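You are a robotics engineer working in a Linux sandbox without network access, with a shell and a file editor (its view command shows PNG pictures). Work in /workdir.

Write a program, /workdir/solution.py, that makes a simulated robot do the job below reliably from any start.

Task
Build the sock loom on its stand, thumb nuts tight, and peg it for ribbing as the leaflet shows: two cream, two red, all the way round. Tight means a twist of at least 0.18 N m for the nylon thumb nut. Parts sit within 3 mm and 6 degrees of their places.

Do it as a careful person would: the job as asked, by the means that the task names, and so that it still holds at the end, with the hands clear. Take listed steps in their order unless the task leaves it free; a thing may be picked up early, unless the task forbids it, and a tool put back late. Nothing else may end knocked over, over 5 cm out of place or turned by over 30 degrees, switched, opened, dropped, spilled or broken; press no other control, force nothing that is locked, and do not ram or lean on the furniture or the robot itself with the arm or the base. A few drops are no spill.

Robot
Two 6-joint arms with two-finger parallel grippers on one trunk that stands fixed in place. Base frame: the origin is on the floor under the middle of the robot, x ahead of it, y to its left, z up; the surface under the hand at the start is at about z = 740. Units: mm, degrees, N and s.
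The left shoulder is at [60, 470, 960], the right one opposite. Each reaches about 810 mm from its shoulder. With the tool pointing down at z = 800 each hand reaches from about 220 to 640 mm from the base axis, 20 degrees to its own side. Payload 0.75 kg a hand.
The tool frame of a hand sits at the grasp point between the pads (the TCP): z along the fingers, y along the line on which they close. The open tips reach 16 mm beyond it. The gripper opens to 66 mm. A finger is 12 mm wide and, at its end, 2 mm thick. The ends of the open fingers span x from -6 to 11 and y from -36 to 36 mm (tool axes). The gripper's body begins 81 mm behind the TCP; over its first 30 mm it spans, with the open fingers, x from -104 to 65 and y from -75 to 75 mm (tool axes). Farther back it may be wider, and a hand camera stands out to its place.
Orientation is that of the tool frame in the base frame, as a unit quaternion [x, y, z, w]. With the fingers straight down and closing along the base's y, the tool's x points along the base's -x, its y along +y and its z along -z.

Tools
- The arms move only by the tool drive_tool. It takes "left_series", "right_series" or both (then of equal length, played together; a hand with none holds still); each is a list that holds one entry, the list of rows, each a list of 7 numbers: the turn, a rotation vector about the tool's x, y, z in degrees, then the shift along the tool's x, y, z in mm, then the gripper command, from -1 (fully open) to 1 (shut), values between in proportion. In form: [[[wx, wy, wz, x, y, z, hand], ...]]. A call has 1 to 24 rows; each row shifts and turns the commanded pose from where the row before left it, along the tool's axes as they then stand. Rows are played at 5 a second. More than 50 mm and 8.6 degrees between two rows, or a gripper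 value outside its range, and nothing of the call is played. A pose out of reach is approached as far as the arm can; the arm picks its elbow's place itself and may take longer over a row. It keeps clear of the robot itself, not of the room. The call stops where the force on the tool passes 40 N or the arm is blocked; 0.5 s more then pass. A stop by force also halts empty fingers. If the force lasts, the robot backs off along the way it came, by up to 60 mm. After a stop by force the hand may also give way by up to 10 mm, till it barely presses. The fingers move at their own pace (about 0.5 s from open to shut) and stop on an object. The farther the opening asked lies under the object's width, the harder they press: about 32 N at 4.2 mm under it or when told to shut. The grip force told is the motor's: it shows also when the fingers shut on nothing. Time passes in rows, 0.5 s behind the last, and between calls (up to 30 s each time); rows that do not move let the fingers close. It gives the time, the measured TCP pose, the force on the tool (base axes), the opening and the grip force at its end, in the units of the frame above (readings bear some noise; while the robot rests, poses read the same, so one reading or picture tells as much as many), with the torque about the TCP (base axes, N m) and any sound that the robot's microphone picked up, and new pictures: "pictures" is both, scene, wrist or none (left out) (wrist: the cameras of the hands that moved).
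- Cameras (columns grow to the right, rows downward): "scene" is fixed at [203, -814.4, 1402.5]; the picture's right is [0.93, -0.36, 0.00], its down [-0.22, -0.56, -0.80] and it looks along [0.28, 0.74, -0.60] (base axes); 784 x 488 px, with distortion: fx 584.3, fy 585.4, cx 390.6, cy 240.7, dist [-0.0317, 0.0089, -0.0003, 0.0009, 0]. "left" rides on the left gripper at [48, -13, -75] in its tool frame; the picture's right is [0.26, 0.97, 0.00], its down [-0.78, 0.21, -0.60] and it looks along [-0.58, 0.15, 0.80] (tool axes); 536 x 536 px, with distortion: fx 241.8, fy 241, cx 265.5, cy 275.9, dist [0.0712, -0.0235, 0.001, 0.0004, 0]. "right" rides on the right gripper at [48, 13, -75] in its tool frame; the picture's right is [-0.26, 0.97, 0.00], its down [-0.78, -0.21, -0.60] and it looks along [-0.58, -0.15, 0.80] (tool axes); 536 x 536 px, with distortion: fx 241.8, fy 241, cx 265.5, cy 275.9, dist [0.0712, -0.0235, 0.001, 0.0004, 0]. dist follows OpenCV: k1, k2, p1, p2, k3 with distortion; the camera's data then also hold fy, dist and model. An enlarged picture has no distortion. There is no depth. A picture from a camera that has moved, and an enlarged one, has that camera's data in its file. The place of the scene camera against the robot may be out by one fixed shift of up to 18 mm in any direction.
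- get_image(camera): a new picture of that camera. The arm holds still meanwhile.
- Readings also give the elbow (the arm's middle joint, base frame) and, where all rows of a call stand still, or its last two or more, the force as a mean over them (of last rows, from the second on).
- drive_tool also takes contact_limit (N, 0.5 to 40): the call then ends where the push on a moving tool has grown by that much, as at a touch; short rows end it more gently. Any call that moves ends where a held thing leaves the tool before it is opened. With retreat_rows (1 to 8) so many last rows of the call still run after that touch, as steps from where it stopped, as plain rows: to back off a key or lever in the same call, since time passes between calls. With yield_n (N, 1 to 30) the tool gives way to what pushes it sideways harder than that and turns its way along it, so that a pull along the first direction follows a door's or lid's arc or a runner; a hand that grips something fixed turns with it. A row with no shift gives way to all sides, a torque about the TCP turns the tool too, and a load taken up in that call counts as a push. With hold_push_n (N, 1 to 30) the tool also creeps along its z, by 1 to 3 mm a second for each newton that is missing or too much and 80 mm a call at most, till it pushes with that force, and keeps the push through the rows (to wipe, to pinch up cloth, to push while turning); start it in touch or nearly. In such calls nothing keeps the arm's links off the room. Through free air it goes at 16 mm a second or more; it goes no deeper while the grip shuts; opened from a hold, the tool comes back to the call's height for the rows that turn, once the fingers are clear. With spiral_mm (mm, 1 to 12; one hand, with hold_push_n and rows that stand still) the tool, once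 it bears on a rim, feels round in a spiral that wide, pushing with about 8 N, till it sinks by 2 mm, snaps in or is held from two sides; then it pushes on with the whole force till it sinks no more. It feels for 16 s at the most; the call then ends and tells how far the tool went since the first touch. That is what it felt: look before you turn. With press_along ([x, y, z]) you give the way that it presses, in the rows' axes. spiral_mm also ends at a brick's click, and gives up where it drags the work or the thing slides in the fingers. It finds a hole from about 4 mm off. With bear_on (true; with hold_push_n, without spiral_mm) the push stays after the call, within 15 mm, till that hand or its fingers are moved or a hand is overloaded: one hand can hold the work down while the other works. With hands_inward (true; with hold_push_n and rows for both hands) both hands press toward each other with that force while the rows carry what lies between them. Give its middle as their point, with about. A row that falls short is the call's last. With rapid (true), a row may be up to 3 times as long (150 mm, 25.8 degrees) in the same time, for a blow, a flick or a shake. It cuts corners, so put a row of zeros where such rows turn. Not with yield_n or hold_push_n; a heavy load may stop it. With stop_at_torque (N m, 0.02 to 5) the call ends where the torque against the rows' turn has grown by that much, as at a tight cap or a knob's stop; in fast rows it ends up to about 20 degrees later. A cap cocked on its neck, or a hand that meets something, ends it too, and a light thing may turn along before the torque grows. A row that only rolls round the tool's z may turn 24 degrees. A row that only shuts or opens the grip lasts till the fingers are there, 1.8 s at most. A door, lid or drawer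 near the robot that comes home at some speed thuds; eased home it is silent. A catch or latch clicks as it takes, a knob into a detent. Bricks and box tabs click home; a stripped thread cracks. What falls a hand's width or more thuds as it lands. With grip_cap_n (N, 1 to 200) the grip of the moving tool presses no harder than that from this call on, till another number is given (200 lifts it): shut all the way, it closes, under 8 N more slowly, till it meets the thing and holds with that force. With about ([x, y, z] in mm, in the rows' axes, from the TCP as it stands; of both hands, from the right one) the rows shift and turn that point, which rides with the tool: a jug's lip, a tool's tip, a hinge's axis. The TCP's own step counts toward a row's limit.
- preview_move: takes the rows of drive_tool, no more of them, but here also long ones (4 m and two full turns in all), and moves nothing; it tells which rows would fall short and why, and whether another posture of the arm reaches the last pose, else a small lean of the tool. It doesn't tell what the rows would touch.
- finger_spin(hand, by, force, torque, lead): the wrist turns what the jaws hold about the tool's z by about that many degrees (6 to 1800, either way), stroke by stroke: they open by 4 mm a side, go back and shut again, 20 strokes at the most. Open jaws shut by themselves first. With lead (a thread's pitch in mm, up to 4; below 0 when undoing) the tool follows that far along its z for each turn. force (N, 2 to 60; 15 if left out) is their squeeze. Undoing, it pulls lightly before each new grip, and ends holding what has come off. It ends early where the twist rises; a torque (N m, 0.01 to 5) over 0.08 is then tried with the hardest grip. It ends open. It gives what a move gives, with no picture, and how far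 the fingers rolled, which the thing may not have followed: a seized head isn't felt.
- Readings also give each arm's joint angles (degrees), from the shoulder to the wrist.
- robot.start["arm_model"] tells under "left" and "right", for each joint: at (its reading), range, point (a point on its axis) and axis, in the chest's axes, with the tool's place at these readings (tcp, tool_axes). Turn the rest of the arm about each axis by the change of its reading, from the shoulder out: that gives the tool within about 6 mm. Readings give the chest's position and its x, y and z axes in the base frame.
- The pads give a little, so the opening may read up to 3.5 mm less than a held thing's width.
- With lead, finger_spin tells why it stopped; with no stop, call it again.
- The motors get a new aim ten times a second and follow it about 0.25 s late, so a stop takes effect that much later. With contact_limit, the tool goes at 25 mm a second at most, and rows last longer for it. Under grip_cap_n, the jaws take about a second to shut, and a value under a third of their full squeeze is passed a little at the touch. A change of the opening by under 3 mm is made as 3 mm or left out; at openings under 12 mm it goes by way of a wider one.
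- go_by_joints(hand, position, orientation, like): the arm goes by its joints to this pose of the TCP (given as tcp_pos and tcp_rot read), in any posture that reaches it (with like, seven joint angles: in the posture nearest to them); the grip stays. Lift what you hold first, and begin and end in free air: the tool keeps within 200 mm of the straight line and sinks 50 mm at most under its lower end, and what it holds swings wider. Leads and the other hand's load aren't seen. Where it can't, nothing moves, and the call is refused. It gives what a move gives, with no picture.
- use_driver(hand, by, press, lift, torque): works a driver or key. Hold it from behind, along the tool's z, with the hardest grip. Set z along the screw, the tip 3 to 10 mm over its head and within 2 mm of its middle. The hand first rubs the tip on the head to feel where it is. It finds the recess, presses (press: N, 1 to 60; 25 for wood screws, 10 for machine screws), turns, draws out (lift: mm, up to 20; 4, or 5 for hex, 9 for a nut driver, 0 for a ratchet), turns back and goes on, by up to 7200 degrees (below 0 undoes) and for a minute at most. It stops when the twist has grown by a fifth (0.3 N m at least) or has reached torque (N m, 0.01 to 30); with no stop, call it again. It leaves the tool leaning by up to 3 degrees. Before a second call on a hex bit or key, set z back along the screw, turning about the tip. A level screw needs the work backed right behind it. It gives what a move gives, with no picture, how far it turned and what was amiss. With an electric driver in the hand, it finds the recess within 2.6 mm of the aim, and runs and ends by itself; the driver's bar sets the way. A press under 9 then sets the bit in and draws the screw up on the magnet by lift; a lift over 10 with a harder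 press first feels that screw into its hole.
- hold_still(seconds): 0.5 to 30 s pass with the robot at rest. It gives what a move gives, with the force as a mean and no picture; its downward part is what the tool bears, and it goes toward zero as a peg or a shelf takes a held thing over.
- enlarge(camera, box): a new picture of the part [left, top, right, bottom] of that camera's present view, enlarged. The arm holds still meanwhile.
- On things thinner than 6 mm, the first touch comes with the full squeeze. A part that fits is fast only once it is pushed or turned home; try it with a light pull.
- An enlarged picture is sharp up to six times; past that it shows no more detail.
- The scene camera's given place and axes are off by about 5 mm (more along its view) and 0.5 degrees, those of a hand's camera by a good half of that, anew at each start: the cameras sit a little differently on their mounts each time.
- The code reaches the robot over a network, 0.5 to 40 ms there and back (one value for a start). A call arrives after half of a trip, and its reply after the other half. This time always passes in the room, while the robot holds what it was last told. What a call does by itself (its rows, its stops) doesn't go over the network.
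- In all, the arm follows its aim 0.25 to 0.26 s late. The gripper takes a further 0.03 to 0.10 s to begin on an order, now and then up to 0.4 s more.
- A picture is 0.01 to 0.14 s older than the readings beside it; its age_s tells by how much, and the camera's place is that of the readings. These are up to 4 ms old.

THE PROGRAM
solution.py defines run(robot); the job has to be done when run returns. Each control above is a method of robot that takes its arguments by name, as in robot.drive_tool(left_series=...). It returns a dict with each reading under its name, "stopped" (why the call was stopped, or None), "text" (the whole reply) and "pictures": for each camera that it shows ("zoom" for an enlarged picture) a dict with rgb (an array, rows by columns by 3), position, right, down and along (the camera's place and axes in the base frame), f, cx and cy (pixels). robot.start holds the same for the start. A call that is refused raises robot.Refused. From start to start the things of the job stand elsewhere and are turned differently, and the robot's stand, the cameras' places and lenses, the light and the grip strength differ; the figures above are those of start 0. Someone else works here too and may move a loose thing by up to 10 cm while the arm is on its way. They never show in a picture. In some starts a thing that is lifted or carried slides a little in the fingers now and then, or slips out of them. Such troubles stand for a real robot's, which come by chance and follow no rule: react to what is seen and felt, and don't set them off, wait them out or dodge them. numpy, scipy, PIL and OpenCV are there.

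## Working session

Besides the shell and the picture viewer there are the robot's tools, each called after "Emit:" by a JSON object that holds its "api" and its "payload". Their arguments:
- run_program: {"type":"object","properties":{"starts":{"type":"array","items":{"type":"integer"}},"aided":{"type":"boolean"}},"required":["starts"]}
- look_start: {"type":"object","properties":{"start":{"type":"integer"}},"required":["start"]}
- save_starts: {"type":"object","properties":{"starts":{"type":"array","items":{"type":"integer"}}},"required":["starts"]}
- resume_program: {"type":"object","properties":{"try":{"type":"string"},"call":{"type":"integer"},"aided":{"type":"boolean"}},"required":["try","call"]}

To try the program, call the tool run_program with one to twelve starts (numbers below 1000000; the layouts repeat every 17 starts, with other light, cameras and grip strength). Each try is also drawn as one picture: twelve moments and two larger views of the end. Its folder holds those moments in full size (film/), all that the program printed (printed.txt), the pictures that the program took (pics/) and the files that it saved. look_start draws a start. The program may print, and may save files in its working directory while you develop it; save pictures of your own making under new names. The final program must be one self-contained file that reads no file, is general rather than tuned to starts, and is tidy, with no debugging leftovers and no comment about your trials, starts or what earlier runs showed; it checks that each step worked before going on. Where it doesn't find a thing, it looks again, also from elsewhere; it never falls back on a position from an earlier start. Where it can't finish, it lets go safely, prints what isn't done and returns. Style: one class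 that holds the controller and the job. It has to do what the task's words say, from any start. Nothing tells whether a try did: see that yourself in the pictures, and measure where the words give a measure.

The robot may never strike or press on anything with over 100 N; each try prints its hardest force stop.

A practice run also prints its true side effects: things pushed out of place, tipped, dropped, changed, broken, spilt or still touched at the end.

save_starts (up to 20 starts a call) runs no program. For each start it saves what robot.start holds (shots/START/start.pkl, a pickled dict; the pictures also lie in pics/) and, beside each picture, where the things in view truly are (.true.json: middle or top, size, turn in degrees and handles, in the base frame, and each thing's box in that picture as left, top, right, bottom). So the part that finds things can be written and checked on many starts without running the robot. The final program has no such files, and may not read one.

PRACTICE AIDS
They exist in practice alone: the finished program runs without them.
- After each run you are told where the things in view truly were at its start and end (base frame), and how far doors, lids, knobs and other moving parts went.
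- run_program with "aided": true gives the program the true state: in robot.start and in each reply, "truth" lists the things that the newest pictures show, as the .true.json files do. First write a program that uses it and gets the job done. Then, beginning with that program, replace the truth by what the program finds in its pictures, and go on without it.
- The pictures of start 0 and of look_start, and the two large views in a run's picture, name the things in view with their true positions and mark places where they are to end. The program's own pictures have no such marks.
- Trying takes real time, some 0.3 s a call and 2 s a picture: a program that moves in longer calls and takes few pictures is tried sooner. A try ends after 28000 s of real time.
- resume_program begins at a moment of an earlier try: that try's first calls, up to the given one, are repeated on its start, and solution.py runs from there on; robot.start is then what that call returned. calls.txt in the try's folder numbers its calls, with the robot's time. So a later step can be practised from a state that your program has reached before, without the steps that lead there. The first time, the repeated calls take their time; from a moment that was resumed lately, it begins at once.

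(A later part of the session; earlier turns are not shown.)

```bash
cd /workdir; cat src/a_head.py src/b_shapes.py src/c_see.py
```

```text
"""Builds the sock loom on its stand and pegs it for ribbing.

Lengths are in mm and angles in degrees.  A pose is a 4 x 4 matrix in the base
frame.  A part's own frame sits under its middle, z up, y along its length.
"""
from functools import partial
from itertools import product
from types import SimpleNamespace

import cv2
import numpy as np
from scipy.optimize import least_squares
from scipy.spatial.transform import Rotation

# ---------------------------------------------------------------- poses


def turn(axis, angle):
    """The pose (or poses) turned about axis 0, 1 or 2."""
    a = np.radians(angle)
    i, j = (axis + 1) % 3, (axis + 2) % 3
    pose = np.zeros(np.shape(a) + (4, 4)) + np.eye(4)
    pose[..., i, i] = pose[..., j, j] = np.cos(a)
    pose[..., j, i], pose[..., i, j] = np.sin(a), -np.sin(a)
    return pose


def shift(x=0.0, y=0.0, z=0.0):
    """The pose (or poses) shifted by x, y and z."""
    step = np.stack(np.broadcast_arrays(x, y, z), -1)
    pose = np.zeros(step.shape[:-1] + (4, 4)) + np.eye(4)
    pose[..., :3, 3] = step
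    return pose


def nudged(pose, change):
    """The pose shifted, and turned about its own origin, along the outer axes."""
    new = pose.copy()
    new[:3, :3] = Rotation.from_rotvec(change[3:], degrees=True).as_matrix() @ pose[:3, :3]
    new[:3, 3] += change[:3]
    return new


def change_between(old, new):
    """The shift and the rotation vector that nudge one pose into the other."""
    spin = Rotation.from_matrix(new[..., :3, :3] @ np.swapaxes(old[..., :3, :3], -1, -2))
    return np.concatenate([new[..., :3, 3] - old[..., :3, 3], spin.as_rotvec(degrees=True)], -1)


def carried(pose, points):
    """Points of a frame, told in the frame outside it."""
    return np.asarray(points, float) @ np.swapaxes(pose[..., :3, :3], -1, -2) + pose[..., None, :3, 3]


def heading(pose):
    return np.degrees(np.arctan2(pose[1, 0], pose[0, 0]))


def lean(pose):
    return np.degrees(np.arccos(np.clip(pose[2, 2], -1, 1)))


def levelled(pose):
    return shift(*pose[:3, 3]) @ turn(2, heading(pose))


inv = np.linalg.inv

# ---------------------------------------------------------------- the arms

SIDE = {"left": -1.0, "right": 1.0}
SHOULDER = {"left": np.array([60.0, 470.0, 960.0]), "right": np.array([60.0, -470.0, 960.0])}
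UPPER_ARM, ELBOW_OFFSET, FOREARM, HAND = 300.0, 59.55, 300.0, 199.8
JOINT_RANGE = np.array([[-170, -100, 6, -170, -100, -170], [170, 68, 174, 170, 123, 170]])
DOWN = turn(1, 180)


def forward(hand, q):
    """The tool's pose and the elbow's place at the joint angles q."""
    q, side = np.moveaxis(q, -1, 0), SIDE[hand]
    elbow = (shift(*SHOULDER[hand]) @ turn(2, side * q[0]) @ turn(1, q[1])
             @ shift(ELBOW_OFFSET, 0, UPPER_ARM))
    wrist = elbow @ turn(1, q[2] - 90) @ shift(FOREARM) @ turn(0, side * q[3]) @ turn(1, q[4])
    return wrist @ turn(0, side * q[5]) @ shift(HAND) @ turn(1, 90), elbow[..., :3, 3]


def backward(hand, pose):
    """The joint angles for a pose of the tool, NaN where it is out of reach."""
    side, upper = SIDE[hand], np.hypot(UPPER_ARM, ELBOW_OFFSET)
    x, y, z = np.moveaxis(pose[..., :3, 3] - HAND * pose[..., :3, 2] - SHOULDER[hand], -1, 0)
    span, rise = np.sqrt(x * x + y * y + z * z), np.degrees(np.arctan2(z, np.hypot(x, y)))
    with np.errstate(invalid="ignore"):
        above = np.degrees(np.arccos((upper ** 2 + span ** 2 - FOREARM ** 2) / (2 * upper * span)))
        below = np.degrees(np.arccos((FOREARM ** 2 + span ** 2 - upper ** 2) / (2 * FOREARM * span)))
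    swing = np.degrees(np.arctan2(y, x))
    pitch = 90 - rise - above - np.degrees(np.arctan2(ELBOW_OFFSET, UPPER_ARM))
    m = turn(1, rise - below) @ turn(2, -swing) @ pose @ turn(1, -90)
    wrist = np.degrees([side * np.arctan2(m[..., 1, 0], -m[..., 2, 0]),
                        np.arccos(np.clip(m[..., 0, 0], -1, 1)),
                        side * np.arctan2(m[..., 0, 1], m[..., 0, 2])])
    return np.stack([side * swing, pitch, below - rise - pitch + 90, *wrist], -1)


def jacobian(hand, q):
    """How the tool shifts and turns for a degree of each joint."""
    return change_between(forward(hand, q)[0], forward(hand, q + 0.01 * np.eye(6))[0]).T / 0.01


def read_pose(reply, hand):
    pose = shift(*reply[hand + "_tcp_pos"])
    pose[:3, :3] = Rotation.from_quat(reply[hand + "_tcp_rot"]).as_matrix()
    return pose


def read_joints(reply, hand):
    """The joint angles, sharpened by the readings of the tool and the elbow."""
    q = np.array(reply[hand + "_joint angles"], float)[[0, 1, 3, 4, 5, 6]]
    tool, elbow = forward(hand, q)
    weight = np.repeat([17, 28, 17, 33], [3, 3, 3, 6])
    slope = np.vstack([jacobian(hand, q), (forward(hand, q + 0.01 * np.eye(6))[1] - elbow).T / 0.01, np.eye(6)])
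    miss = np.r_[change_between(tool, read_pose(reply, hand)), reply[hand + "_elbow"] - elbow, np.zeros(6)]
    return q + np.linalg.lstsq(slope * weight[:, None], miss * weight, rcond=None)[0]


def camera_pose(picture):
    u, _, vt = np.linalg.svd(np.array([picture["right"], picture["down"], picture["along"]], float).T)
    pose = shift(*picture["position"])
    pose[:3, :3] = u @ vt
    return pose


def finger_corners(width):
    """The corners of the two fingers in the tool's frame."""
    levels = ((15.5, -1.2, 9.2, 2.2), (-16, -12.5, 15.5, 15.5), (-55, -30, 30, 23), (-80, -30, 15, 23))
    one = np.array([(x, width / 2 + u, z) for z, back, front, thick in levels
                    for x in (back, front) for u in (0, thick)])
    return one, one * [1, -1, 1]

# ---------------------------------------------------------------- the parts' shapes

TABLE, MAT = 740.0, 749.0


def line(a, b):
    """Points along an edge, each with the edge's direction."""
    a, b = np.array(a, float), np.array(b, float)
    length = np.linalg.norm(b - a)
    count = max(2, int(length / 2.5))
    return np.c_[a + np.outer((np.arange(count) + 0.5) / count, b - a), np.tile((b - a) / length, (count, 1))]


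def ring(x, y, z, radius, count=20):
    a = np.arange(count) * 2 * np.pi / count
    return np.c_[x + radius * np.cos(a), y + radius * np.sin(a), z + 0 * a, -np.sin(a), np.cos(a), 0 * a]


def frame(x, y0, y1, z):
    """The four edges of a level rectangle."""
    corners = [(-x, y0, z), (x, y0, z), (x, y1, z), (-x, y1, z)]
    return np.vstack([line(corners[i - 1], corners[i]) for i in range(4)])


def posts(x, y, z0, z1):
    """The four upright edges at plus and minus x and y."""
    return np.vstack([line((a, b, z0), (a, b, z1)) for a in (-x, x) for b in (-y, y)])


def block(x, y0, y1, z):
    return (-x, y0, 0), (x, y1, z)


def wooden(name, level, edges, boxes, holes=(), half_turn=True):
    """A part made of boxes; it is sought by its edges and holes at the given level."""
    solids = [np.stack(np.meshgrid(*np.transpose(box)), -1).reshape(-1, 3) for box in boxes]
    return SimpleNamespace(name=name, level=level, edges=np.vstack(edges + [ring(x, y, level, r) for x, y, r in holes]),
                           holes=np.array(holes, float), boxes=np.array(boxes, float), solids=solids, profile=None,
                           half_turn=half_turn)


def turned(name, profile, rims, boxes, lying):
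    """A round part given by its (height, radius) profile, the rims that show on it, and its pose when it lies."""
    solid = np.vstack([ring(0, 0, z, radius, 12)[:, :3] for z, radius in profile])
    return SimpleNamespace(name=name, profile=np.array(profile, float), rims=rims, boxes=np.array(boxes, float),
                           solids=[solid], lying=lying)


STAND = wooden(
    "stand", 18,
    [frame(91.7, -114.5, 114.5, 18), frame(91.7, -114.5, 114.5, 0.4), frame(85.6, -103.5, 103.5, 25),
     frame(75.6, 46.7, 92.9, 25), frame(75.6, -92.9, -46.7, 25)],
    [block(91.7, -114.5, 114.5, 18), block(85.6, -46.7, 46.7, 25), block(85.6, 92.9, 103.5, 25),
     block(85.6, -103.5, -92.9, 25), ((75.6, -103.5, 0), (85.6, 103.5, 25)), ((-85.6, -103.5, 0), (-75.6, 103.5, 25))])
BAR = wooden(
    "cross bar", 29,
    [frame(22, -75, -47.5, 29), frame(22, -24.5, 24.5, 29), frame(22, 47.5, 75, 29), frame(22, -75, 75, 0),
     frame(22, 24.5, 47.5, 10), frame(22, -47.5, -24.5, 10), posts(22, 75, 0, 29), posts(22, 47.5, 10, 29),
     posts(22, 24.5, 10, 29), ring(-6, 36, 39, 2.2, 8), ring(-6, -36, 39, 2.2, 8)],
    [block(22, -75, 75, 10), block(22, -75, -47.5, 29), block(22, -24.5, 24.5, 29), block(22, 47.5, 75, 29),
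     ((-9, 33, 0), (-3, 39, 39)), ((-9, -39, 0), (-3, -33, 39))],
    [(12, 12, 4.15), (12, -12, 4.15)], half_turn=False)
RAIL = wooden(
    "rail", 20, [frame(11, -112, 112, 20), frame(11, -112, 112, 0), posts(11, 112, 0, 20)],
    [block(11, -112, 112, 20)], [(0, y, 4.15) for y in (-36, -12, 12, 36)] + [(0, y, 3.7) for y in (-76, 76)])
HOLDER = wooden(
    "peg holder", 20, [frame(38, -110, 110, 20), frame(38, -110, 110, 0), posts(38, 110, 0, 20)],
    [block(38, -110, 110, 20)], [(x, y, 4.3) for x in (-19, 19) for y in range(-90, 91, 36)])
PEG = turned("peg", [(0, 2.9), (1.3, 4), (14, 4), (14, 6), (44, 6), (46, 7), (50, 7), (53, 4.5)], (7,),
             [((-6, -6, 0), (6, 6, 53))], shift(z=6.5) @ turn(1, 88.2) @ shift(z=-29))
NUT = turned("thumb nut", [(0, 7.5), (5, 7.5), (5, 12.6), (16, 12.5), (16, 3.7), (15.1, 3.25)], (0, 2, 3, 5),
             [((-11, -11, 0), (11, 11, 16))], shift(z=12.8) @ turn(1, 90) @ shift(z=-9))
NUT_FLIPPED = shift(z=16) @ turn(1, 180)
TENON = 14.0


def make_part(shape, pose, colour=None):
    return SimpleNamespace(shape=shape, pose=pose, colour=colour)


def joined(parts):
    """Wooden parts as one shape in the frame of the first."""
    edges, boxes = [], []
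    for part in parts:
        local = inv(parts[0].pose) @ part.pose
        edges.append(np.c_[carried(local, part.shape.edges[:, :3]), part.shape.edges[:, 3:] @ local[:3, :3].T])
        boxes += [np.sort(carried(local, box), axis=0) + [[0.4], [-0.4]] for box in part.shape.boxes]
    return wooden("loom", 18, edges, boxes)


def round_outline(shape, eye):
    """The edges that a round part shows to an eye in its own frame."""
    profile, away, bearing = shape.profile, np.hypot(*eye[:2]), np.arctan2(eye[1], eye[0])
    edges = []
    for (z0, r0), (z1, r1) in zip(profile, profile[1:]):
        graze = (r0 + (r1 - r0) * (eye[2] - z0) / (z1 - z0)) / away if z1 - z0 > 2.5 else 1
        for angle in bearing + np.array([-1, 1]) * np.arccos(graze) if abs(graze) < 1 else ():
            out = np.array([np.cos(angle), np.sin(angle), 0])
            edges.append(line(out * r0 + [0, 0, z0], out * r1 + [0, 0, z1]))
    faces = np.diff(np.vstack([(0, 0), profile, (profile[-1, 0], 0)]), axis=0)
    for i, (z, radius) in enumerate(profile):
        rim = ring(0, 0, z, radius, 28)
        sight = eye - rim[:, :3]
        outward = (sight[:, :2] * rim[:, :2]).sum(1) / radius
        below, above = (outward * rise - sight[:, 2] * widening > 0 for rise, widening in faces[i:i + 2])
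        edges.append(rim[below | above if i in shape.rims else below != above])
    edges = np.vstack(edges)
    sight = eye - edges[:, :3]
    sight /= np.linalg.norm(sight, axis=1, keepdims=True)
    ray = edges[:, None, :3] + sight[:, None] * np.arange(0.8, 50, 0.8)[:, None]
    body = np.interp(ray[..., 2], profile[:, 0] + 1e-6 * np.arange(len(profile)), profile[:, 1], left=0, right=0)
    return edges[~(np.hypot(ray[..., 0], ray[..., 1]) < body - 0.15).any(1)]


def screened(points, eye, boxes, swell, nearest=0.0):
    """Which points the boxes hide from the eye; with nearest far below 0, boxes behind them count too."""
    sight = (eye - points)[:, None] + 1e-9
    a, b = (boxes[:, 0] - swell - points[:, None]) / sight, (boxes[:, 1] + swell - points[:, None]) / sight
    return (np.maximum(a, b).min(2) > np.maximum(np.minimum(a, b).max(2), nearest)).any(1)

# ---------------------------------------------------------------- seeing


def make_view(picture, camera, tool, width):
    """A picture with its camera's pose and masks of what the fingers leave free: beyond them, and between them."""
    view = SimpleNamespace(rgb=picture["rgb"], camera=camera, f=picture["f"],
                           centre=np.array([picture["cx"], picture["cy"]]), outlines_only=False, likeness={})
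    view.tone = cv2.GaussianBlur(view.rgb.astype(np.float32) + 25, (0, 0), 0.8)
    view.free = np.zeros(view.rgb.shape[:2], np.uint8)
    view.free[4:-4, 4:-4] = 1
    fingers = [project(view, carried(tool, corners))[0].astype(np.int32) for corners in finger_corners(width)]
    near = fingers[0 if (inv(tool) @ camera)[1, 3] > 0 else 1]
    view.between = cv2.fillConvexPoly(view.free.copy(), cv2.convexHull(near[:8]), 0)
    for hull in map(cv2.convexHull, fingers):
        cv2.fillConvexPoly(view.free, hull, 0)
        cv2.polylines(view.free, [hull], True, 0, int(view.f / 20))
    return view


def altered(view, **changes):
    return SimpleNamespace(**{**vars(view), **changes})


def against_mat(view):
    """The view reduced to what is green and what is not, in which parts show their outlines only."""
    green = 1 + 0.3 * np.tanh((np.log(view.tone[..., 1] / view.tone[..., 0]) + 0.08) / 0.12)
    return altered(view, tone=np.dstack([green] * 3), outlines_only=True)


def project(view, points):
    """The pixels and the depths of points."""
    seen = (points - view.camera[:3, 3]) @ view.camera[:3, :3]
    depth = np.maximum(seen[..., 2], 5)
    return seen[..., :2] / depth[..., None] * view.f + view.centre, depth


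def sample(image, pixels, how=cv2.INTER_LINEAR):
    return cv2.remap(image, pixels.astype(np.float32), None, how)


def shown_points(view, points, pixels, others):
    """Which of the points neither the fingers nor the other parts hide."""
    shown = np.flatnonzero(sample(view.free, pixels[None], cv2.INTER_NEAREST)[0])
    for other in others if len(shown) else ():
        local = carried(inv(other.pose), np.vstack([points[shown], view.camera[:3, 3]]))
        shown = shown[~screened(local[:-1], local[-1], other.shape.boxes, 0.7)]
    return shown


def visible_edges(view, shape, pose, others):
    """The part's edge points that the view shows: places, pixels, normals and depths."""
    eye = carried(inv(pose), [view.camera[:3, 3]])[0]
    if shape.profile is None:
        edges = shape.edges[~screened(shape.edges[:, :3], eye, shape.boxes, -0.1, -9.0 * view.outlines_only)]
    else:
        edges = round_outline(shape, eye)
    points = carried(pose, edges[:, :3])
    pixels, depth = project(view, points)
    along = project(view, points + 0.1 * edges[:, 3:] @ pose[:3, :3].T)[0] - pixels
    normals = along[:, ::-1] * [-1, 1] / (np.linalg.norm(along, axis=1, keepdims=True) + 1e-9)
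    shown = shown_points(view, points, pixels, others)
    return points[shown], pixels[shown], normals[shown], depth[shown]


def edge_offsets(view, pixels, normals, reach):
    """How far along each normal the picture's likeliest edge lies, and its contrast."""
    span = float(reach.max())
    steps = np.arange(-span - 1.5, span + 1.6, 0.5)
    lines = pixels[:, None] + normals[:, None] * steps[:, None]
    beside = (normals[:, ::-1] * [1.5, -1.5])[:, None]
    tone = sum(sample(view.tone, lines + k * beside) for k in (-1, 0, 1)) / 3
    slope, level, steps = tone[:, 2:] - tone[:, :-2], tone[:, 2:-2] + 1e-3, steps[2:-2]
    before, here, after = (np.linalg.norm(part / level, axis=2) for part in (slope[:, :-2], slope[:, 1:-1], slope[:, 2:]))
    peak = (here >= after) & (here > before) & (abs(steps) <= reach[:, None])
    merit = peak * np.sqrt(np.minimum(here, 0.3)) * np.exp(-(steps / reach[:, None]) ** 2)
    best = np.arange(len(pixels)), merit.argmax(1)
    bend = np.minimum(before[best] - 2 * here[best] + after[best], -1e-9)
    return steps[best[1]] + 0.25 * (before[best] - after[best]) / bend, here[best] * peak[best]


def fit(shape, start, views, doubt, others=(), reaches=(5, 3, 2, 1.2, 0.7), slack=0.001):
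    """Lays a part's edges on those of the pictures.

    doubt tells how far the pose may be off, along and about each axis, and slack how far
    each view may be off by itself; reaches tell how far to seek the edges, pass by pass.
    Gives the pose, the share of the edges that were found, their number, and the
    information that the pictures hold on the pose.
    """
    prior = np.diag(1 / np.square([*doubt, *[slack] * 2 * len(views)], dtype=float))
    result = unseen = SimpleNamespace(pose=start, share=0.0, count=0, information=np.zeros((6, 6)))
    slips = np.zeros((len(views), 2))
    for reach in reaches:
        rows = []
        for view, slip, own in zip(views, slips, np.eye(len(views))):
            points, pixels, normals, depth = visible_edges(view, shape, result.pose, others)
            if len(points):
                scale = view.f / depth[:, None]
                pull = np.c_[normals, -((pixels - view.centre) * normals).sum(1) / view.f] * scale @ view.camera[:3, :3].T
                wide = np.clip(reach * scale[:, 0], 2, 40)
                rows.append(np.c_[np.transpose(edge_offsets(view, pixels + slip * scale, normals, wide)), wide, scale,
                                  pull, np.radians(np.cross(points - result.pose[:3, 3], pull)), np.kron(own, normals * scale)])
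        if not rows:
            return unseen
        rows = np.vstack(rows)
        (offset, contrast, wide, scale), slope = rows[:, :4].T, rows[:, 4:]
        trust = np.clip(contrast / 0.06, 0, 1) * (contrast > 0.02)
        change, drift = np.zeros(len(prior)), np.r_[change_between(start, result.pose), slips.ravel()]
        for width in (0.6, 0.4, 0.3, 0.25):
            weight = trust / (1 + ((offset - slope @ change) / (width * wide)) ** 2) ** 2
            information = slope.T @ (slope * weight[:, None])
            change = np.linalg.solve(information + prior, slope.T @ (weight * offset) - prior @ drift)
        found = (abs(offset - slope @ change) < np.maximum(1, 0.3 * scale)) & (contrast > 0.02)
        slips = slips + change[6:].reshape(-1, 2)
        result = SimpleNamespace(pose=nudged(result.pose, change[:6]), share=found.mean(), count=found.sum(),
                                 information=information[:6, :6])
    return result


def plan_view(view, image, area, level, step):
    """A picture as seen from straight above on a level plane, and where it shows that plane."""
    x, y = np.meshgrid(np.arange(area[0], area[1], step), np.arange(area[2], area[3], step))
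    pixels = project(view, np.stack([x, y, np.full(x.shape, level)], -1))[0]
    return sample(image, pixels), sample(view.free, pixels, cv2.INTER_NEAREST).astype(np.float32)


def edge_directions(views, area, level, step):
    """The direction of the edges on a level plane, as the cosine and sine of twice its angle."""
    total, count = 0, 0
    for view in views:
        tone, shown = plan_view(view, np.log(view.tone), area, level, step)
        shown = cv2.erode(shown, np.ones((5, 5)))[..., None]
        gx, gy = cv2.Sobel(tone, -1, 1, 0) / (8 * step), cv2.Sobel(tone, -1, 0, 1) / (8 * step)
        doubled = np.stack([(gx * gx - gy * gy).sum(2), (2 * gx * gy).sum(2)], -1)
        total = total + shown * doubled / ((gx * gx + gy * gy).sum(2, keepdims=True) + 0.06 ** 2)
        count = count + shown
    return total / np.maximum(count, 1)


def peaks(score, count, apart):
    """The best places of a map of scores, some cells apart."""
    score = score.copy()
    for _ in range(count):
        row, column = np.unravel_index(score.argmax(), score.shape)
        yield row, column, score[row, column]
        cv2.circle(score, (int(column), int(row)), int(apart), float(score.min()), -1)


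def wooden_candidates(shape, views, area, floor, count, step=1.5, headings=None):
    """Poses in which a wooden part's top outline and holes match the pictures best."""
    field = edge_directions(views, area, floor + shape.level, step)
    top = shape.edges[(shape.edges[:, 2] == shape.level) & (shape.edges[:, 5] == 0)]
    half = int(np.linalg.norm(top[:, :2], axis=1).max() / step) + 3
    if headings is None:
        headings = np.arange(0, 180 if shape.half_turn else 360, 2.0)
    best, best_heading = np.full(field.shape[:2], -1, np.float32), np.zeros(field.shape[:2])
    for angle in headings:
        spin = turn(2, angle)[:2, :2]
        cells = np.round(top[:, :2] @ spin.T / step).astype(int) + half
        c, s = (top[:, 3:5] @ spin.T).T
        kernel = np.zeros((2 * half + 1, 2 * half + 1, 2), np.float32)
        np.add.at(kernel, (cells[:, 1], cells[:, 0]), np.c_[s * s - c * c, -2 * s * c] / len(top))
        score = sum(cv2.filter2D(field[..., k], -1, kernel[..., k], borderType=cv2.BORDER_CONSTANT) for k in (0, 1))
        best_heading[score > best] = angle
        best = np.maximum(best, score)
    return [(shift(area[0] + column * step, area[2] + row * step, floor) @ turn(2, best_heading[row, column]), score)
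            for row, column, score in peaks(best, count, 6 / step)]
```

```bash
cd /workdir; cat src/d_find.py src/e_plan.py
```

```text
# ---------------------------------------------------------------- finding the parts

MAP_AREA = (60, 860, -720, 760)
PLATFORM_EDGE, PLATFORM_TOP = 165, 950
HIGHEST_REST = MAT + 55
SURVEY_SLACK = 0.5


def tint(rgb):
    """Red and blue against green, which shade leaves alone."""
    tone = np.log(cv2.GaussianBlur(rgb.astype(np.float32), (0, 0), 0.8) + 6)
    return tone[..., ::2] - tone[..., 1:2]


def tints_at(view, points, others=()):
    """The tints, against the mat, of those points that the view shows."""
    pixels = project(view, points)[0]
    return sample(tint(view.rgb), pixels[None])[0, shown_points(view, points, pixels, others)] - view.mat_tint


def likeness(view, colour):
    """How like that colour each pixel is, from 0 to 1.  Pale is neither green, dark, nor as warm as the wood."""
    if colour not in view.likeness:
        red, blue = np.moveaxis(tint(view.rgb) - view.mat_tint, -1, 0)
        signs = [(red - 0.8) / 0.4] if colour == "red" else [
            (red + blue - 0.07) / 0.08, (view.wood_warmth - 0.02 - red + blue) / 0.08, (view.tone[..., 1] - 67) / 23]
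        view.likeness[colour] = np.float32(np.clip(signs, 0, 1).prod(0))
    return view.likeness[colour]


def in_colour(view, colour):
    """The view reduced to what has that colour and what has not."""
    return altered(view, tone=np.dstack([1 + 0.5 * cv2.GaussianBlur(likeness(view, colour), (0, 0), 1.2)] * 3))


def disc(radius):
    reach = np.arange(-int(radius), int(radius) + 1)
    return np.uint8(np.hypot(*np.meshgrid(reach, reach)) <= radius)


def cells(points):
    """The rows and columns of points on a height map, which has a cell for each mm."""
    low, high = np.array(MAP_AREA[::2]), np.array(MAP_AREA[1::2])
    index = (np.clip(points[..., :2], low, high - 1) - low + 0.5).astype(int)
    return index[..., 1], index[..., 0]


def ground_map(views, level, step=4):
    """The heights of the table, the mat and what stands around it, and the area in which parts may lie."""
    plans = [plan_view(view, tint(view.rgb) - view.mat_tint, MAP_AREA, level, step) for view in views]
    stack = np.ma.array([plan for plan, _ in plans], mask=[np.dstack([shown == 0] * 2) for _, shown in plans])
    colour = np.ma.median(stack, axis=0)
    shown, colour = ~colour.mask[..., 0], colour.filled(9)
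    green = cv2.morphologyEx(np.uint8((colour[..., 0] < 0.15) & (colour.sum(2) < 0.15)), cv2.MORPH_OPEN, disc(2))
    outlines = cv2.findContours(green, cv2.RETR_EXTERNAL, cv2.CHAIN_APPROX_NONE)[0]
    corners = cv2.boxPoints(cv2.minAreaRect(max(outlines, key=cv2.contourArea)))
    mat = cv2.fillConvexPoly(np.zeros_like(green), np.int32(corners.round()), 1)
    (front, right), (back, left) = corners.min(0), corners.max(0)
    table = np.median(colour[(cv2.dilate(mat, disc(7)) > cv2.dilate(mat, disc(2))) & shown], axis=0)
    foreign = np.uint8(shown & (mat == 0) & (np.linalg.norm(colour - table, axis=2) > 0.22))
    foreign[:, :int(front) + 12] = 0
    foreign = cv2.morphologyEx(cv2.morphologyEx(foreign, cv2.MORPH_OPEN, disc(4)), cv2.MORPH_CLOSE, disc(20))
    behind = np.cumsum(np.maximum.accumulate(foreign, axis=1), axis=1) * step
    beside = (np.arange(len(mat)) < right) | (np.arange(len(mat)) > left)
    tall = np.where(beside[:, None], 60 * foreign, np.minimum(2.2 * behind + 15 * (behind > 0), 260))
    heights = cv2.resize(np.float32(level - (MAT - TABLE) + tall), None, None, step, step, cv2.INTER_NEAREST)
    cv2.fillConvexPoly(heights, np.int32(corners * step), level)
    heights[:, :PLATFORM_EDGE - MAP_AREA[0]] = PLATFORM_TOP
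    area = step * np.array([front - 6, back + 30, right - 35, left + 35]) + np.repeat(MAP_AREA[::2], 2)
    return heights, area


def height_map(ground, parts):
    """The ground with the parts on it."""
    heights = np.zeros_like(ground)
    solids = [carried(part.pose, solid) for part in parts for solid in part.shape.solids]
    for solid in sorted(solids, key=lambda corners: corners[:, 2].max()):
        hull = cv2.convexHull(np.int32(np.transpose(cells(solid)[::-1])))
        cv2.fillConvexPoly(heights, hull, float(solid[:, 2].max()))
    return np.maximum(heights, ground)


def overlap(part, others):
    """Whether the part would share room with one of the others."""
    low, high = part.shape.boxes[0]
    spine = carried(part.pose, np.linspace(low, high, 30) * [0, part.shape.profile is None, 1])
    for other in others:
        local = carried(inv(other.pose), spine)[:, None]
        if ((local > other.shape.boxes[:, 0] - [2, 2, -2]) & (local < other.shape.boxes[:, 1] + [2, 2, -2])).all(2).sum() > 9:
            return True
    return False


def colour_map(views, colour, area, levels, step):
    """How much of the colour all views agree to see at those levels over each place."""
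    total, count = 0, 0
    for view in views:
        for level in levels:
            value, shown = plan_view(view, likeness(view, colour), area, level, step)
            total, count = total + value * shown, count + shown
    return total / np.maximum(count, 1.5 * len(levels))


def patch_scores(image, length, width, angle, step):
    """How well a rounded patch of that size stands out from what surrounds it."""
    half = int((length / 2 + 12) / step)
    x, y = np.meshgrid(*[np.arange(-half, half + 1) * step] * 2)
    along, across = np.tensordot(turn(2, -angle)[:2, :2], [x, y], 1)
    outside = np.hypot(np.maximum(abs(along) - (length - width) / 2, 0), across) - width / 2
    patch, rim = outside < -1, (outside > 3) & (outside < 9)
    return cv2.filter2D(image, -1, np.float32(patch / patch.sum() - rim / rim.sum()))


def round_candidates(shape, colour, views, area, heights, count, step=1.5):
    """Places where a round part of that colour may stand or lie, each with its score and the poses that it may have."""
    places = np.stack(np.meshgrid(np.arange(area[0], area[1], step), np.arange(area[2], area[3], step)), -1)
    floor, angles = heights[cells(places)], np.arange(0, 180, 10)
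    size, least, bands = (11, 0.25, ((36, 46, 52), (20, 28, 36))) if shape is PEG else (25, 0.35, ((14,),))
    for band in bands:
        standing = patch_scores(colour_map(views, colour, area, [floor + z for z in band], step), size, size, 0, step)
        for row, column, score in peaks(standing * (floor < HIGHEST_REST), count + 10, 10 / step):
            x, y = places[row, column]
            spot, levels = shift(x, y, floor[row, column]), np.unique(heights[cells(ring(x, y, 0, 14))].round())
            poses = list(shift(x, y, levels[levels < HIGHEST_REST]))
            if shape is NUT:
                poses += [spot @ turn(2, angle) @ NUT.lying for angle in range(0, 360, 30)]
            elif spot[2, 3] > MAT + TENON:
                poses += [shift(z=-TENON) @ spot]
            if score > least and poses:
                yield score, poses
    if shape is PEG:
        flat = colour_map(views, colour, area, [floor + 6], step)
        lying = np.array([patch_scores(flat, 46, 11, angle, step) for angle in angles])
        for row, column, score in peaks(lying.max(0) * (floor < HIGHEST_REST), count + 3, 14 / step):
            spot = shift(*places[row, column], floor[row, column]) @ turn(2, angles[lying[:, row, column].argmax()])
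            if score > 0.45:
                yield score - 0.2, [spot @ turn(2, end) @ shift(along) @ PEG.lying for end in (0, 180) for along in (-4, 2)]


def colour_share(part, views, others):
    """How much of the round part's body has its colour in the views."""
    body = carried(part.pose, [(0, 0, z) for z in range(17, 51, 3)] if part.shape is PEG else ring(0, 0, 13, 8, 12)[:, :3])
    values = []
    for view in views:
        pixels = project(view, body)[0]
        values += [sample(likeness(view, part.colour), pixels[None])[0, shown_points(view, body, pixels, others)]]
    values = np.concatenate(values)
    return values.mean() if len(values) else 0.0


def on_end(part):
    """Whether it is a round part with its axis upright, so that its heading means nothing."""
    return part.shape.profile is not None and bool(abs(part.pose[2, 2]) > 0.85)


def resting_fit(part, views, others, doubt=(4, 4, 1.5), reaches=(3, 2, 1, 0.7)):
    """Fits a part that rests on something level."""
    return fit(part.shape, part.pose, views, [*doubt, 0.7, 0.7, 0.01 if on_end(part) else 10], others, reaches, SURVEY_SLACK)


def nearby(parts, pose, distance):
    return [part for part in parts if np.linalg.norm(part.pose[:2, 3] - pose[:2, 3]) < distance]


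def find_wooden(shape, count, views, area, level, known):
    """Up to that many wooden parts of one shape that are not yet known."""
    found = []
    for floor in (level, level - (MAT - TABLE), level + 25):
        if len(found) < count:
            headings = np.arange(0, 180 if shape.half_turn else 360, 3.0)
            for pose, _ in wooden_candidates(shape, views, area, floor, 3 * count + 3, 2, headings):
                if len(found) < count and not overlap(make_part(shape, pose), known + found):
                    seen = fit(shape, pose, views, [5, 5, 3, 2, 2, 3], known + found, (4, 2.5, 1.5, 1), SURVEY_SLACK)
                    if seen.share > 0.78 and seen.count > 150:
                        found.append(make_part(shape, seen.pose))
    return found


def find_round(shape, colour, count, views, area, ground, known):
    """Up to that many pegs or nuts of one colour that are not yet known; where none shows well, the likeliest one."""
    heights, found = height_map(ground, [part for part in known if part.shape.profile is None]), []
    likeliest, its_margin = [], -0.14
    candidates = round_candidates(shape, colour, views, area, heights, count) if count else ()
    for _, poses in sorted(candidates, key=lambda candidate: -candidate[0]):
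        middle = carried(poses[0], shape.boxes[0]).mean(0)[None]
        close = [view for view in views if sample(view.free, project(view, middle)[0][None], cv2.INTER_NEAREST)[0, 0]]
        close = sorted(close, key=lambda view: np.linalg.norm(view.camera[:3, 3] - middle))[:8]
        others = nearby(known + found, poses[0], 170)
        poses = [pose for pose in poses if not overlap(make_part(shape, pose), others)]
        if len(found) < count and poses and len(close) > 1 and ground[cells(middle[0])] < MAT + 15:
            part, share = examine(make_part(shape, None, colour), poses, close, others)
            margin = share - (0.66 if on_end(part) else 0.73)
            if margin > its_margin and colour_share(part, close, others) > 0.25 and not overlap(part, others):
                if margin > 0:
                    found.append(part)
                else:
                    likeliest, its_margin = [part], margin
    return found or likeliest


def rested(shape, pose, rest):
    """The pose with the height and the lean of a pose in which the part rests."""
    middle = shift(*shape.boxes[0].mean(0))
    return nudged(rest @ middle, change_between(rest @ middle, pose @ middle) * [1, 1, 0, 0, 0, 1]) @ inv(middle)


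def examine(part, rests, views, others):
    """The round part in the likeliest of these resting poses, and the share of its edges that then show."""
    plain, fits = [in_colour(view, part.colour) for view in views], []
    poses = [resting_fit(altered(part, pose=rest), plain, others, (4, 4, 0.1), (7, 5, 3)).pose for rest in rests]
    for step in shift([0, 2, -2, 2, -2], [0, 2, 2, -2, -2]):
        rough = [resting_fit(altered(part, pose=step @ pose), views, others, reaches=(2.5, 1.5)) for pose in poses]
        best = np.argmax([seen.share for seen in rough])
        fits.append(resting_fit(altered(part, pose=rough[best].pose), views, others, (3, 3, 3)))
        fits[-1].pose = rested(part.shape, fits[-1].pose, rests[best])
        if fits[-1].share > (0.78 if part.shape is PEG else 0.88):
            break
    return altered(part, pose=best_of(fits).pose), best_of(fits).share


def best_of(fits):
    return max(fits, key=lambda seen: seen.share)


def best_fit(shape, starts, views, doubt, others=(), slack=0.001, toll=0.0):
    """The best fit from several starting poses, less a toll for each mm from the first; a good one ends the search."""
    fits, merits = [], []
    for start in starts:
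        fits.append(fit(shape, start, views, doubt, others, (4, 2.5, 1.5, 1, 0.7), slack))
        merits.append(fits[-1].share - toll * np.linalg.norm((fits[-1].pose - starts[0])[:3, 3]))
        if max(merits) > 0.85 - 6 * toll:
            break
    return fits[np.argmax(merits)]


def locate(part, views, others, doubt, slack=0.001):
    """Finds a resting part again, up to some mm from where it was."""
    starts = [shift(x, y) @ part.pose for x, y in ((0, 0), (5, 0), (-5, 0), (0, 5), (0, -5), (6, 6), (-6, 6), (6, -6), (-6, -6))]
    doubt = (*doubt[:5], 0.01) if on_end(part) else doubt
    return best_fit(part.shape, starts, views, doubt, nearby(others, part.pose, 250), slack, toll=0.015)


def locate_leaning(part, view, others):
    """Finds a round part that may lean, lie askew or stand higher or lower than was thought."""
    middle = shift(*part.shape.boxes[0].mean(0))
    changes = np.diag([5, 5, 6, 15, 15, 15])[np.array([True] * 5 + [not on_end(part)])]
    starts = [nudged(part.pose @ middle, change) @ inv(middle) for change in (np.zeros(6), *changes, *-changes)]
    plain, doubt = in_colour(view, part.colour), (4, 4, 3, 8, 8, 0.01 if on_end(part) else 8)
    starts += [fit(part.shape, start, [plain], (4, 4, 0.1, 0.1, 0.1, 0.1), others, (7, 5, 3)).pose for start in starts]
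    return best_fit(part.shape, starts, [view], doubt, others, toll=0.008)


def other_way_up(pose, view, others):
    """Fits a nut on end the other way up, with its disc or its whole height where it is at that pose."""
    starts = [pose @ shift(z=height) @ turn(1, 180) for height in (21, 16)]
    return best_fit(NUT, starts, [view], (3, 3, 3, 0.7, 0.7, 0.01), others)


def lowest(shape, pose):
    return carried(pose, shape.solids[0])[:, 2].min()


def ways_to_rest(nut):
    """The nut as it would be at the same place if it stood, stood upside down, or lay."""
    spot = shift(*carried(nut.pose, NUT.boxes[0]).mean(0)[:2], lowest(NUT, nut.pose))
    return [altered(nut, pose=spot @ way) for way in (np.eye(4), NUT_FLIPPED, *turn(2, np.arange(0, 360, 60)) @ NUT.lying)]


def upside_down(pose):
    return pose[2, 2] < -0.85


def recognise(part, view, others):
    """Finds a loose part again from close by, whichever way it rests; gives the pose and how well it fits.

    From above, a nut that is upside down shows all edges of an upright one too, and its collar but faintly.
    So it is favoured, and the more if it was seen to be upside down before.
    """
    sight = view.camera[:3, 3] - part.pose[:3, 3]
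    known = upside_down(part.pose) and sight[2] > 0.95 * np.linalg.norm(sight)

    def merit(seen):
        favour = 0.3 * (seen.share > 0.55) if known else 0.14 * (seen.share > 0.73)
        rise = abs(lowest(part.shape, seen.pose) - lowest(part.shape, part.pose))
        return seen.share + favour * upside_down(seen.pose) - 0.012 * max(rise - 6, 0)

    others = nearby(others, part.pose, 250)
    fits = [locate(part, [view], others, (4, 4, 2.5, 0.7, 0.7, 5))]
    likely = [] if part.shape.profile is None else [part]
    if part.shape is NUT and on_end(part):
        fits += [] if known else [other_way_up(fits[0].pose, view, others)]
        likely.append(altered(part, pose=part.pose @ NUT_FLIPPED))
    for guesses, enough in ((likely, 0.82), (ways_to_rest(part) if part.shape is NUT else [], 0.72)):
        best = max(map(merit, fits))
        if best < enough:
            fresh = [locate_leaning(guess, view, others) for guess in guesses]
            fits += [seen for seen in fresh if merit(seen) > best + 0.05
                     and colour_share(altered(part, pose=seen.pose), [view], others) > 0.25]
    best = max(fits, key=merit)
    return best.pose, merit(best)

# ---------------------------------------------------------------- choosing grips

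HOVER = 60.0
MOVE_COST, LAST_RESORT = 8.0, 60.0
MARGINS, MARGIN_COSTS = (1.5, 3, 5, 8), np.array([np.inf, LAST_RESORT, 9, 3.5, 1, 0])


def grip(height, tilt, cost=0.0, along=0.0, yaw=0.0, tip=6.5):
    """The tool's pose in a part's frame, with the pads' point that lies tip mm from their ends at that height."""
    return shift(0, along, height) @ turn(2, yaw) @ turn(1, -tilt) @ DOWN @ shift(-3.5, 0, tip - 15.5), cost


def handling(shape, width, gap, entry, past_rim, spins, grips):
    """Adds to a shape how it is held: its width between the pads, the room that the open pads leave, how high over
    its seat it meets the first rim and at what height it is past that, the turns that leave it alike, and its grips."""
    shape.width, shape.opening, shape.spins = width, width + 2 * gap, turn(2, spins)
    shape.entry, shape.past_rim = entry, past_rim
    shape.grips, shape.grip_costs = (np.array(column) for column in zip(*grips))


TILTS, ROUND = (0, 15, 30, 45), np.arange(0, 360, 10)
handling(BAR, 44, 7, 7, 4, [0],
         [grip(20, sign * tilt, abs(along) / 20, along, yaw)
          for tilt in TILTS for sign in (1, -1) for along in (-14, 0, 14) for yaw in (90, -90)])
handling(RAIL, 22, 5, 29, 23, [0, 180],
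         [grip(11, sign * tilt, abs(along) / 20 + 30 * (abs(along) > 64), along, 90)
          for tilt in TILTS for sign in (1, -1) for along in range(-96, 97, 16)])
handling(PEG, 14, 4, 14, 8, ROUND,
         [grip(height, tilt, cost) for tilt in TILTS for height, cost in ((41, 0), (47, 1.5))] + [grip(42, 45, 1.5, tip=3)]
         + [grip(height, sign * tilt, cost + abs(tilt - 90) / 45, tip=4.5 - abs(tilt - 90) / 30)
            for tilt in range(60, 136, 15) for sign in (1, -1) for height, cost in ((31, 1), (20, 4), (43, 4))])
handling(NUT, 25, 5, 9, 6, ROUND,
         [grip(11.5, tilt) for tilt in TILTS] + [grip(10.5, sign * tilt) for tilt in (65, 90) for sign in (1, -1)]
         + [grip(7.5, tilt, tip=4) for tilt in (-120, 120, -135, 135, 180)])


def lattice(low, high, step=12):
    return np.stack(np.meshgrid(*[np.linspace(a, b, 2 + int((b - a) / step)) for a, b in zip(low, high)]), -1).reshape(-1, 3)


GRIPPER_BODY = np.vstack([lattice((-22, -77, -108), (22, 77, -81)), lattice((46, -26, -99), (68, 26, -77)),
                          lattice((-98, -22, -125), (-46, 22, -106)), lattice((-106, -22, -150), (-60, 22, -131), 24),
                          lattice((-32, -32, -240), (32, 32, -120), 40)])


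def gripper_points(width):
    """Points all over the gripper, in the tool's frame."""
    levels = finger_corners(width)[0].reshape(4, 4, 3)
    finger = np.vstack([lattice(*corners[[0, 3]], 8)[::2] for a, b in zip(levels, levels[1:])
                        for corners in np.linspace(a, b, 6, endpoint=False)])
    return np.vstack([finger, finger * [1, -1, 1], GRIPPER_BODY])


def swollen(heights):
    """The height map shrunk a little, for grips of last resort, and widened by each of the margins."""
    return [cv2.erode(heights, disc(3)) - 3] + [cv2.dilate(heights, disc(margin)) for margin in MARGINS]


def headroom(heights, points):
    return points[..., 2] - heights[cells(points)]


def posture_cost(hand, tools):
    """How awkward these poses of the tool are for the arm; infinite where it can't take them."""
    q = backward(hand, tools)
    fine = np.all((q > [-160, -90, 26, -100, 12, -160]) & (q < [160, 64, 165, 100, 118, 160]), -1)
    stretch = np.maximum(45 - q[..., 2], 0) / 8 + np.maximum(q[..., 1] - 58, 0) / 2
    return np.where(fine, stretch + abs(q[..., 3]) / 60 + abs(q[..., 5]) / 120, np.inf)


def grip_costs(shape, pose, maps):
    """What it costs to hold a part at that pose, by hand, grip and spin."""
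    tools = pose @ shape.spins @ shape.grips[:, None]
    tilt = np.degrees(np.arccos(np.clip(-tools[..., 2, 2], -1, 1)))
    cost = np.array([np.maximum(posture_cost(hand, tools), posture_cost(hand, shift(z=HOVER) @ tools)) for hand in SIDE])
    cost += np.where((tilt < 52) & (abs(tools[..., 2, 1]) < 0.38), (tilt / 28) ** 2 + 10 * abs(tools[..., 2, 1]), np.inf)
    reached = np.isfinite(cost).any(0)
    local = gripper_points(shape.opening)
    points, spare = carried(tools[reached], local), np.interp(-local[:, 2], (-10, 80), (0, 5))
    margins = sum((headroom(heights, points) > spare).all(1) for heights in maps)
    over_floor = (points[..., 2] - spare).min(1) - lowest(shape, pose)
    cost[:, reached] += MARGIN_COSTS[np.select([over_floor > -1, over_floor > -3], [margins, margins > 0])]
    return cost + shape.grip_costs[:, None] / 2


def grip_choices(shape, pose, maps, stroke=0):
    """The least cost and the best spin by hand and grip, such that the part can be turned by stroke steps of spin."""
    cost = grip_costs(shape, pose, maps)
    cost = np.max([np.roll(cost, step, 2) for step in range(stroke + 1)], 0)
    return cost.min(2), cost.argmin(2)


def stroke_lengths(cost):
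    """By how many degrees a nut can be turned clockwise from each spin of each grip."""
    free = np.array([np.roll(cost < LAST_RESORT, step, -1) for step in range(29)])
    return 10 * (np.logical_and.accumulate(free).sum(0) - 1)


def cheapest_move(part, here, seat, there, extra=0.0):
    """The best move between two sets of grip choices: its cost, its hand, and its grip at both ends."""
    shape, total = part.shape, here[0] + there[0]
    best = np.unravel_index(total.argmin(), total.shape)
    return SimpleNamespace(part=part, seat=seat, cost=total[best] + MOVE_COST + extra, hand=list(SIDE)[best[0]],
                           take=shape.spins[here[1][best]] @ shape.grips[best[1]],
                           leave=shape.spins[there[1][best]] @ shape.grips[best[1]])


def first_move(parts, seat, rests, maps_without):
    """The first move of the cheapest way to bring one of the parts to the seat, with two rests at the most."""
    shape, maps = seat.shape, maps_without(parts)
    there = grip_choices(shape, seat.pose, maps, 6 * (shape is NUT))
    heres = [(part, grip_choices(shape, part.pose, maps_without([part]))) for part in parts]
    moves = [cheapest_move(part, here, seat, there) for part, here in heres]
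    if min(move.cost for move in moves) > 2 * MOVE_COST + 4 and rests:
        maps = maps_without([])
        between = [grip_choices(shape, rest.pose, maps) for rest in rests]
        tolls = np.array([rest.cost for rest in rests])
        costs = np.array([choices[0].ravel() for choices in between])
        once = (costs + there[0].ravel()).min(1) + MOVE_COST + tolls
        twice = (costs + (costs + once[:, None]).min(0)).min(1) + MOVE_COST + tolls
        moves += [cheapest_move(part, here, rest, choices, onward) for part, here in heres
                  for rest, choices, onward in zip(rests, between, np.minimum(once, twice))]
    return min(moves, key=lambda move: move.cost)
```

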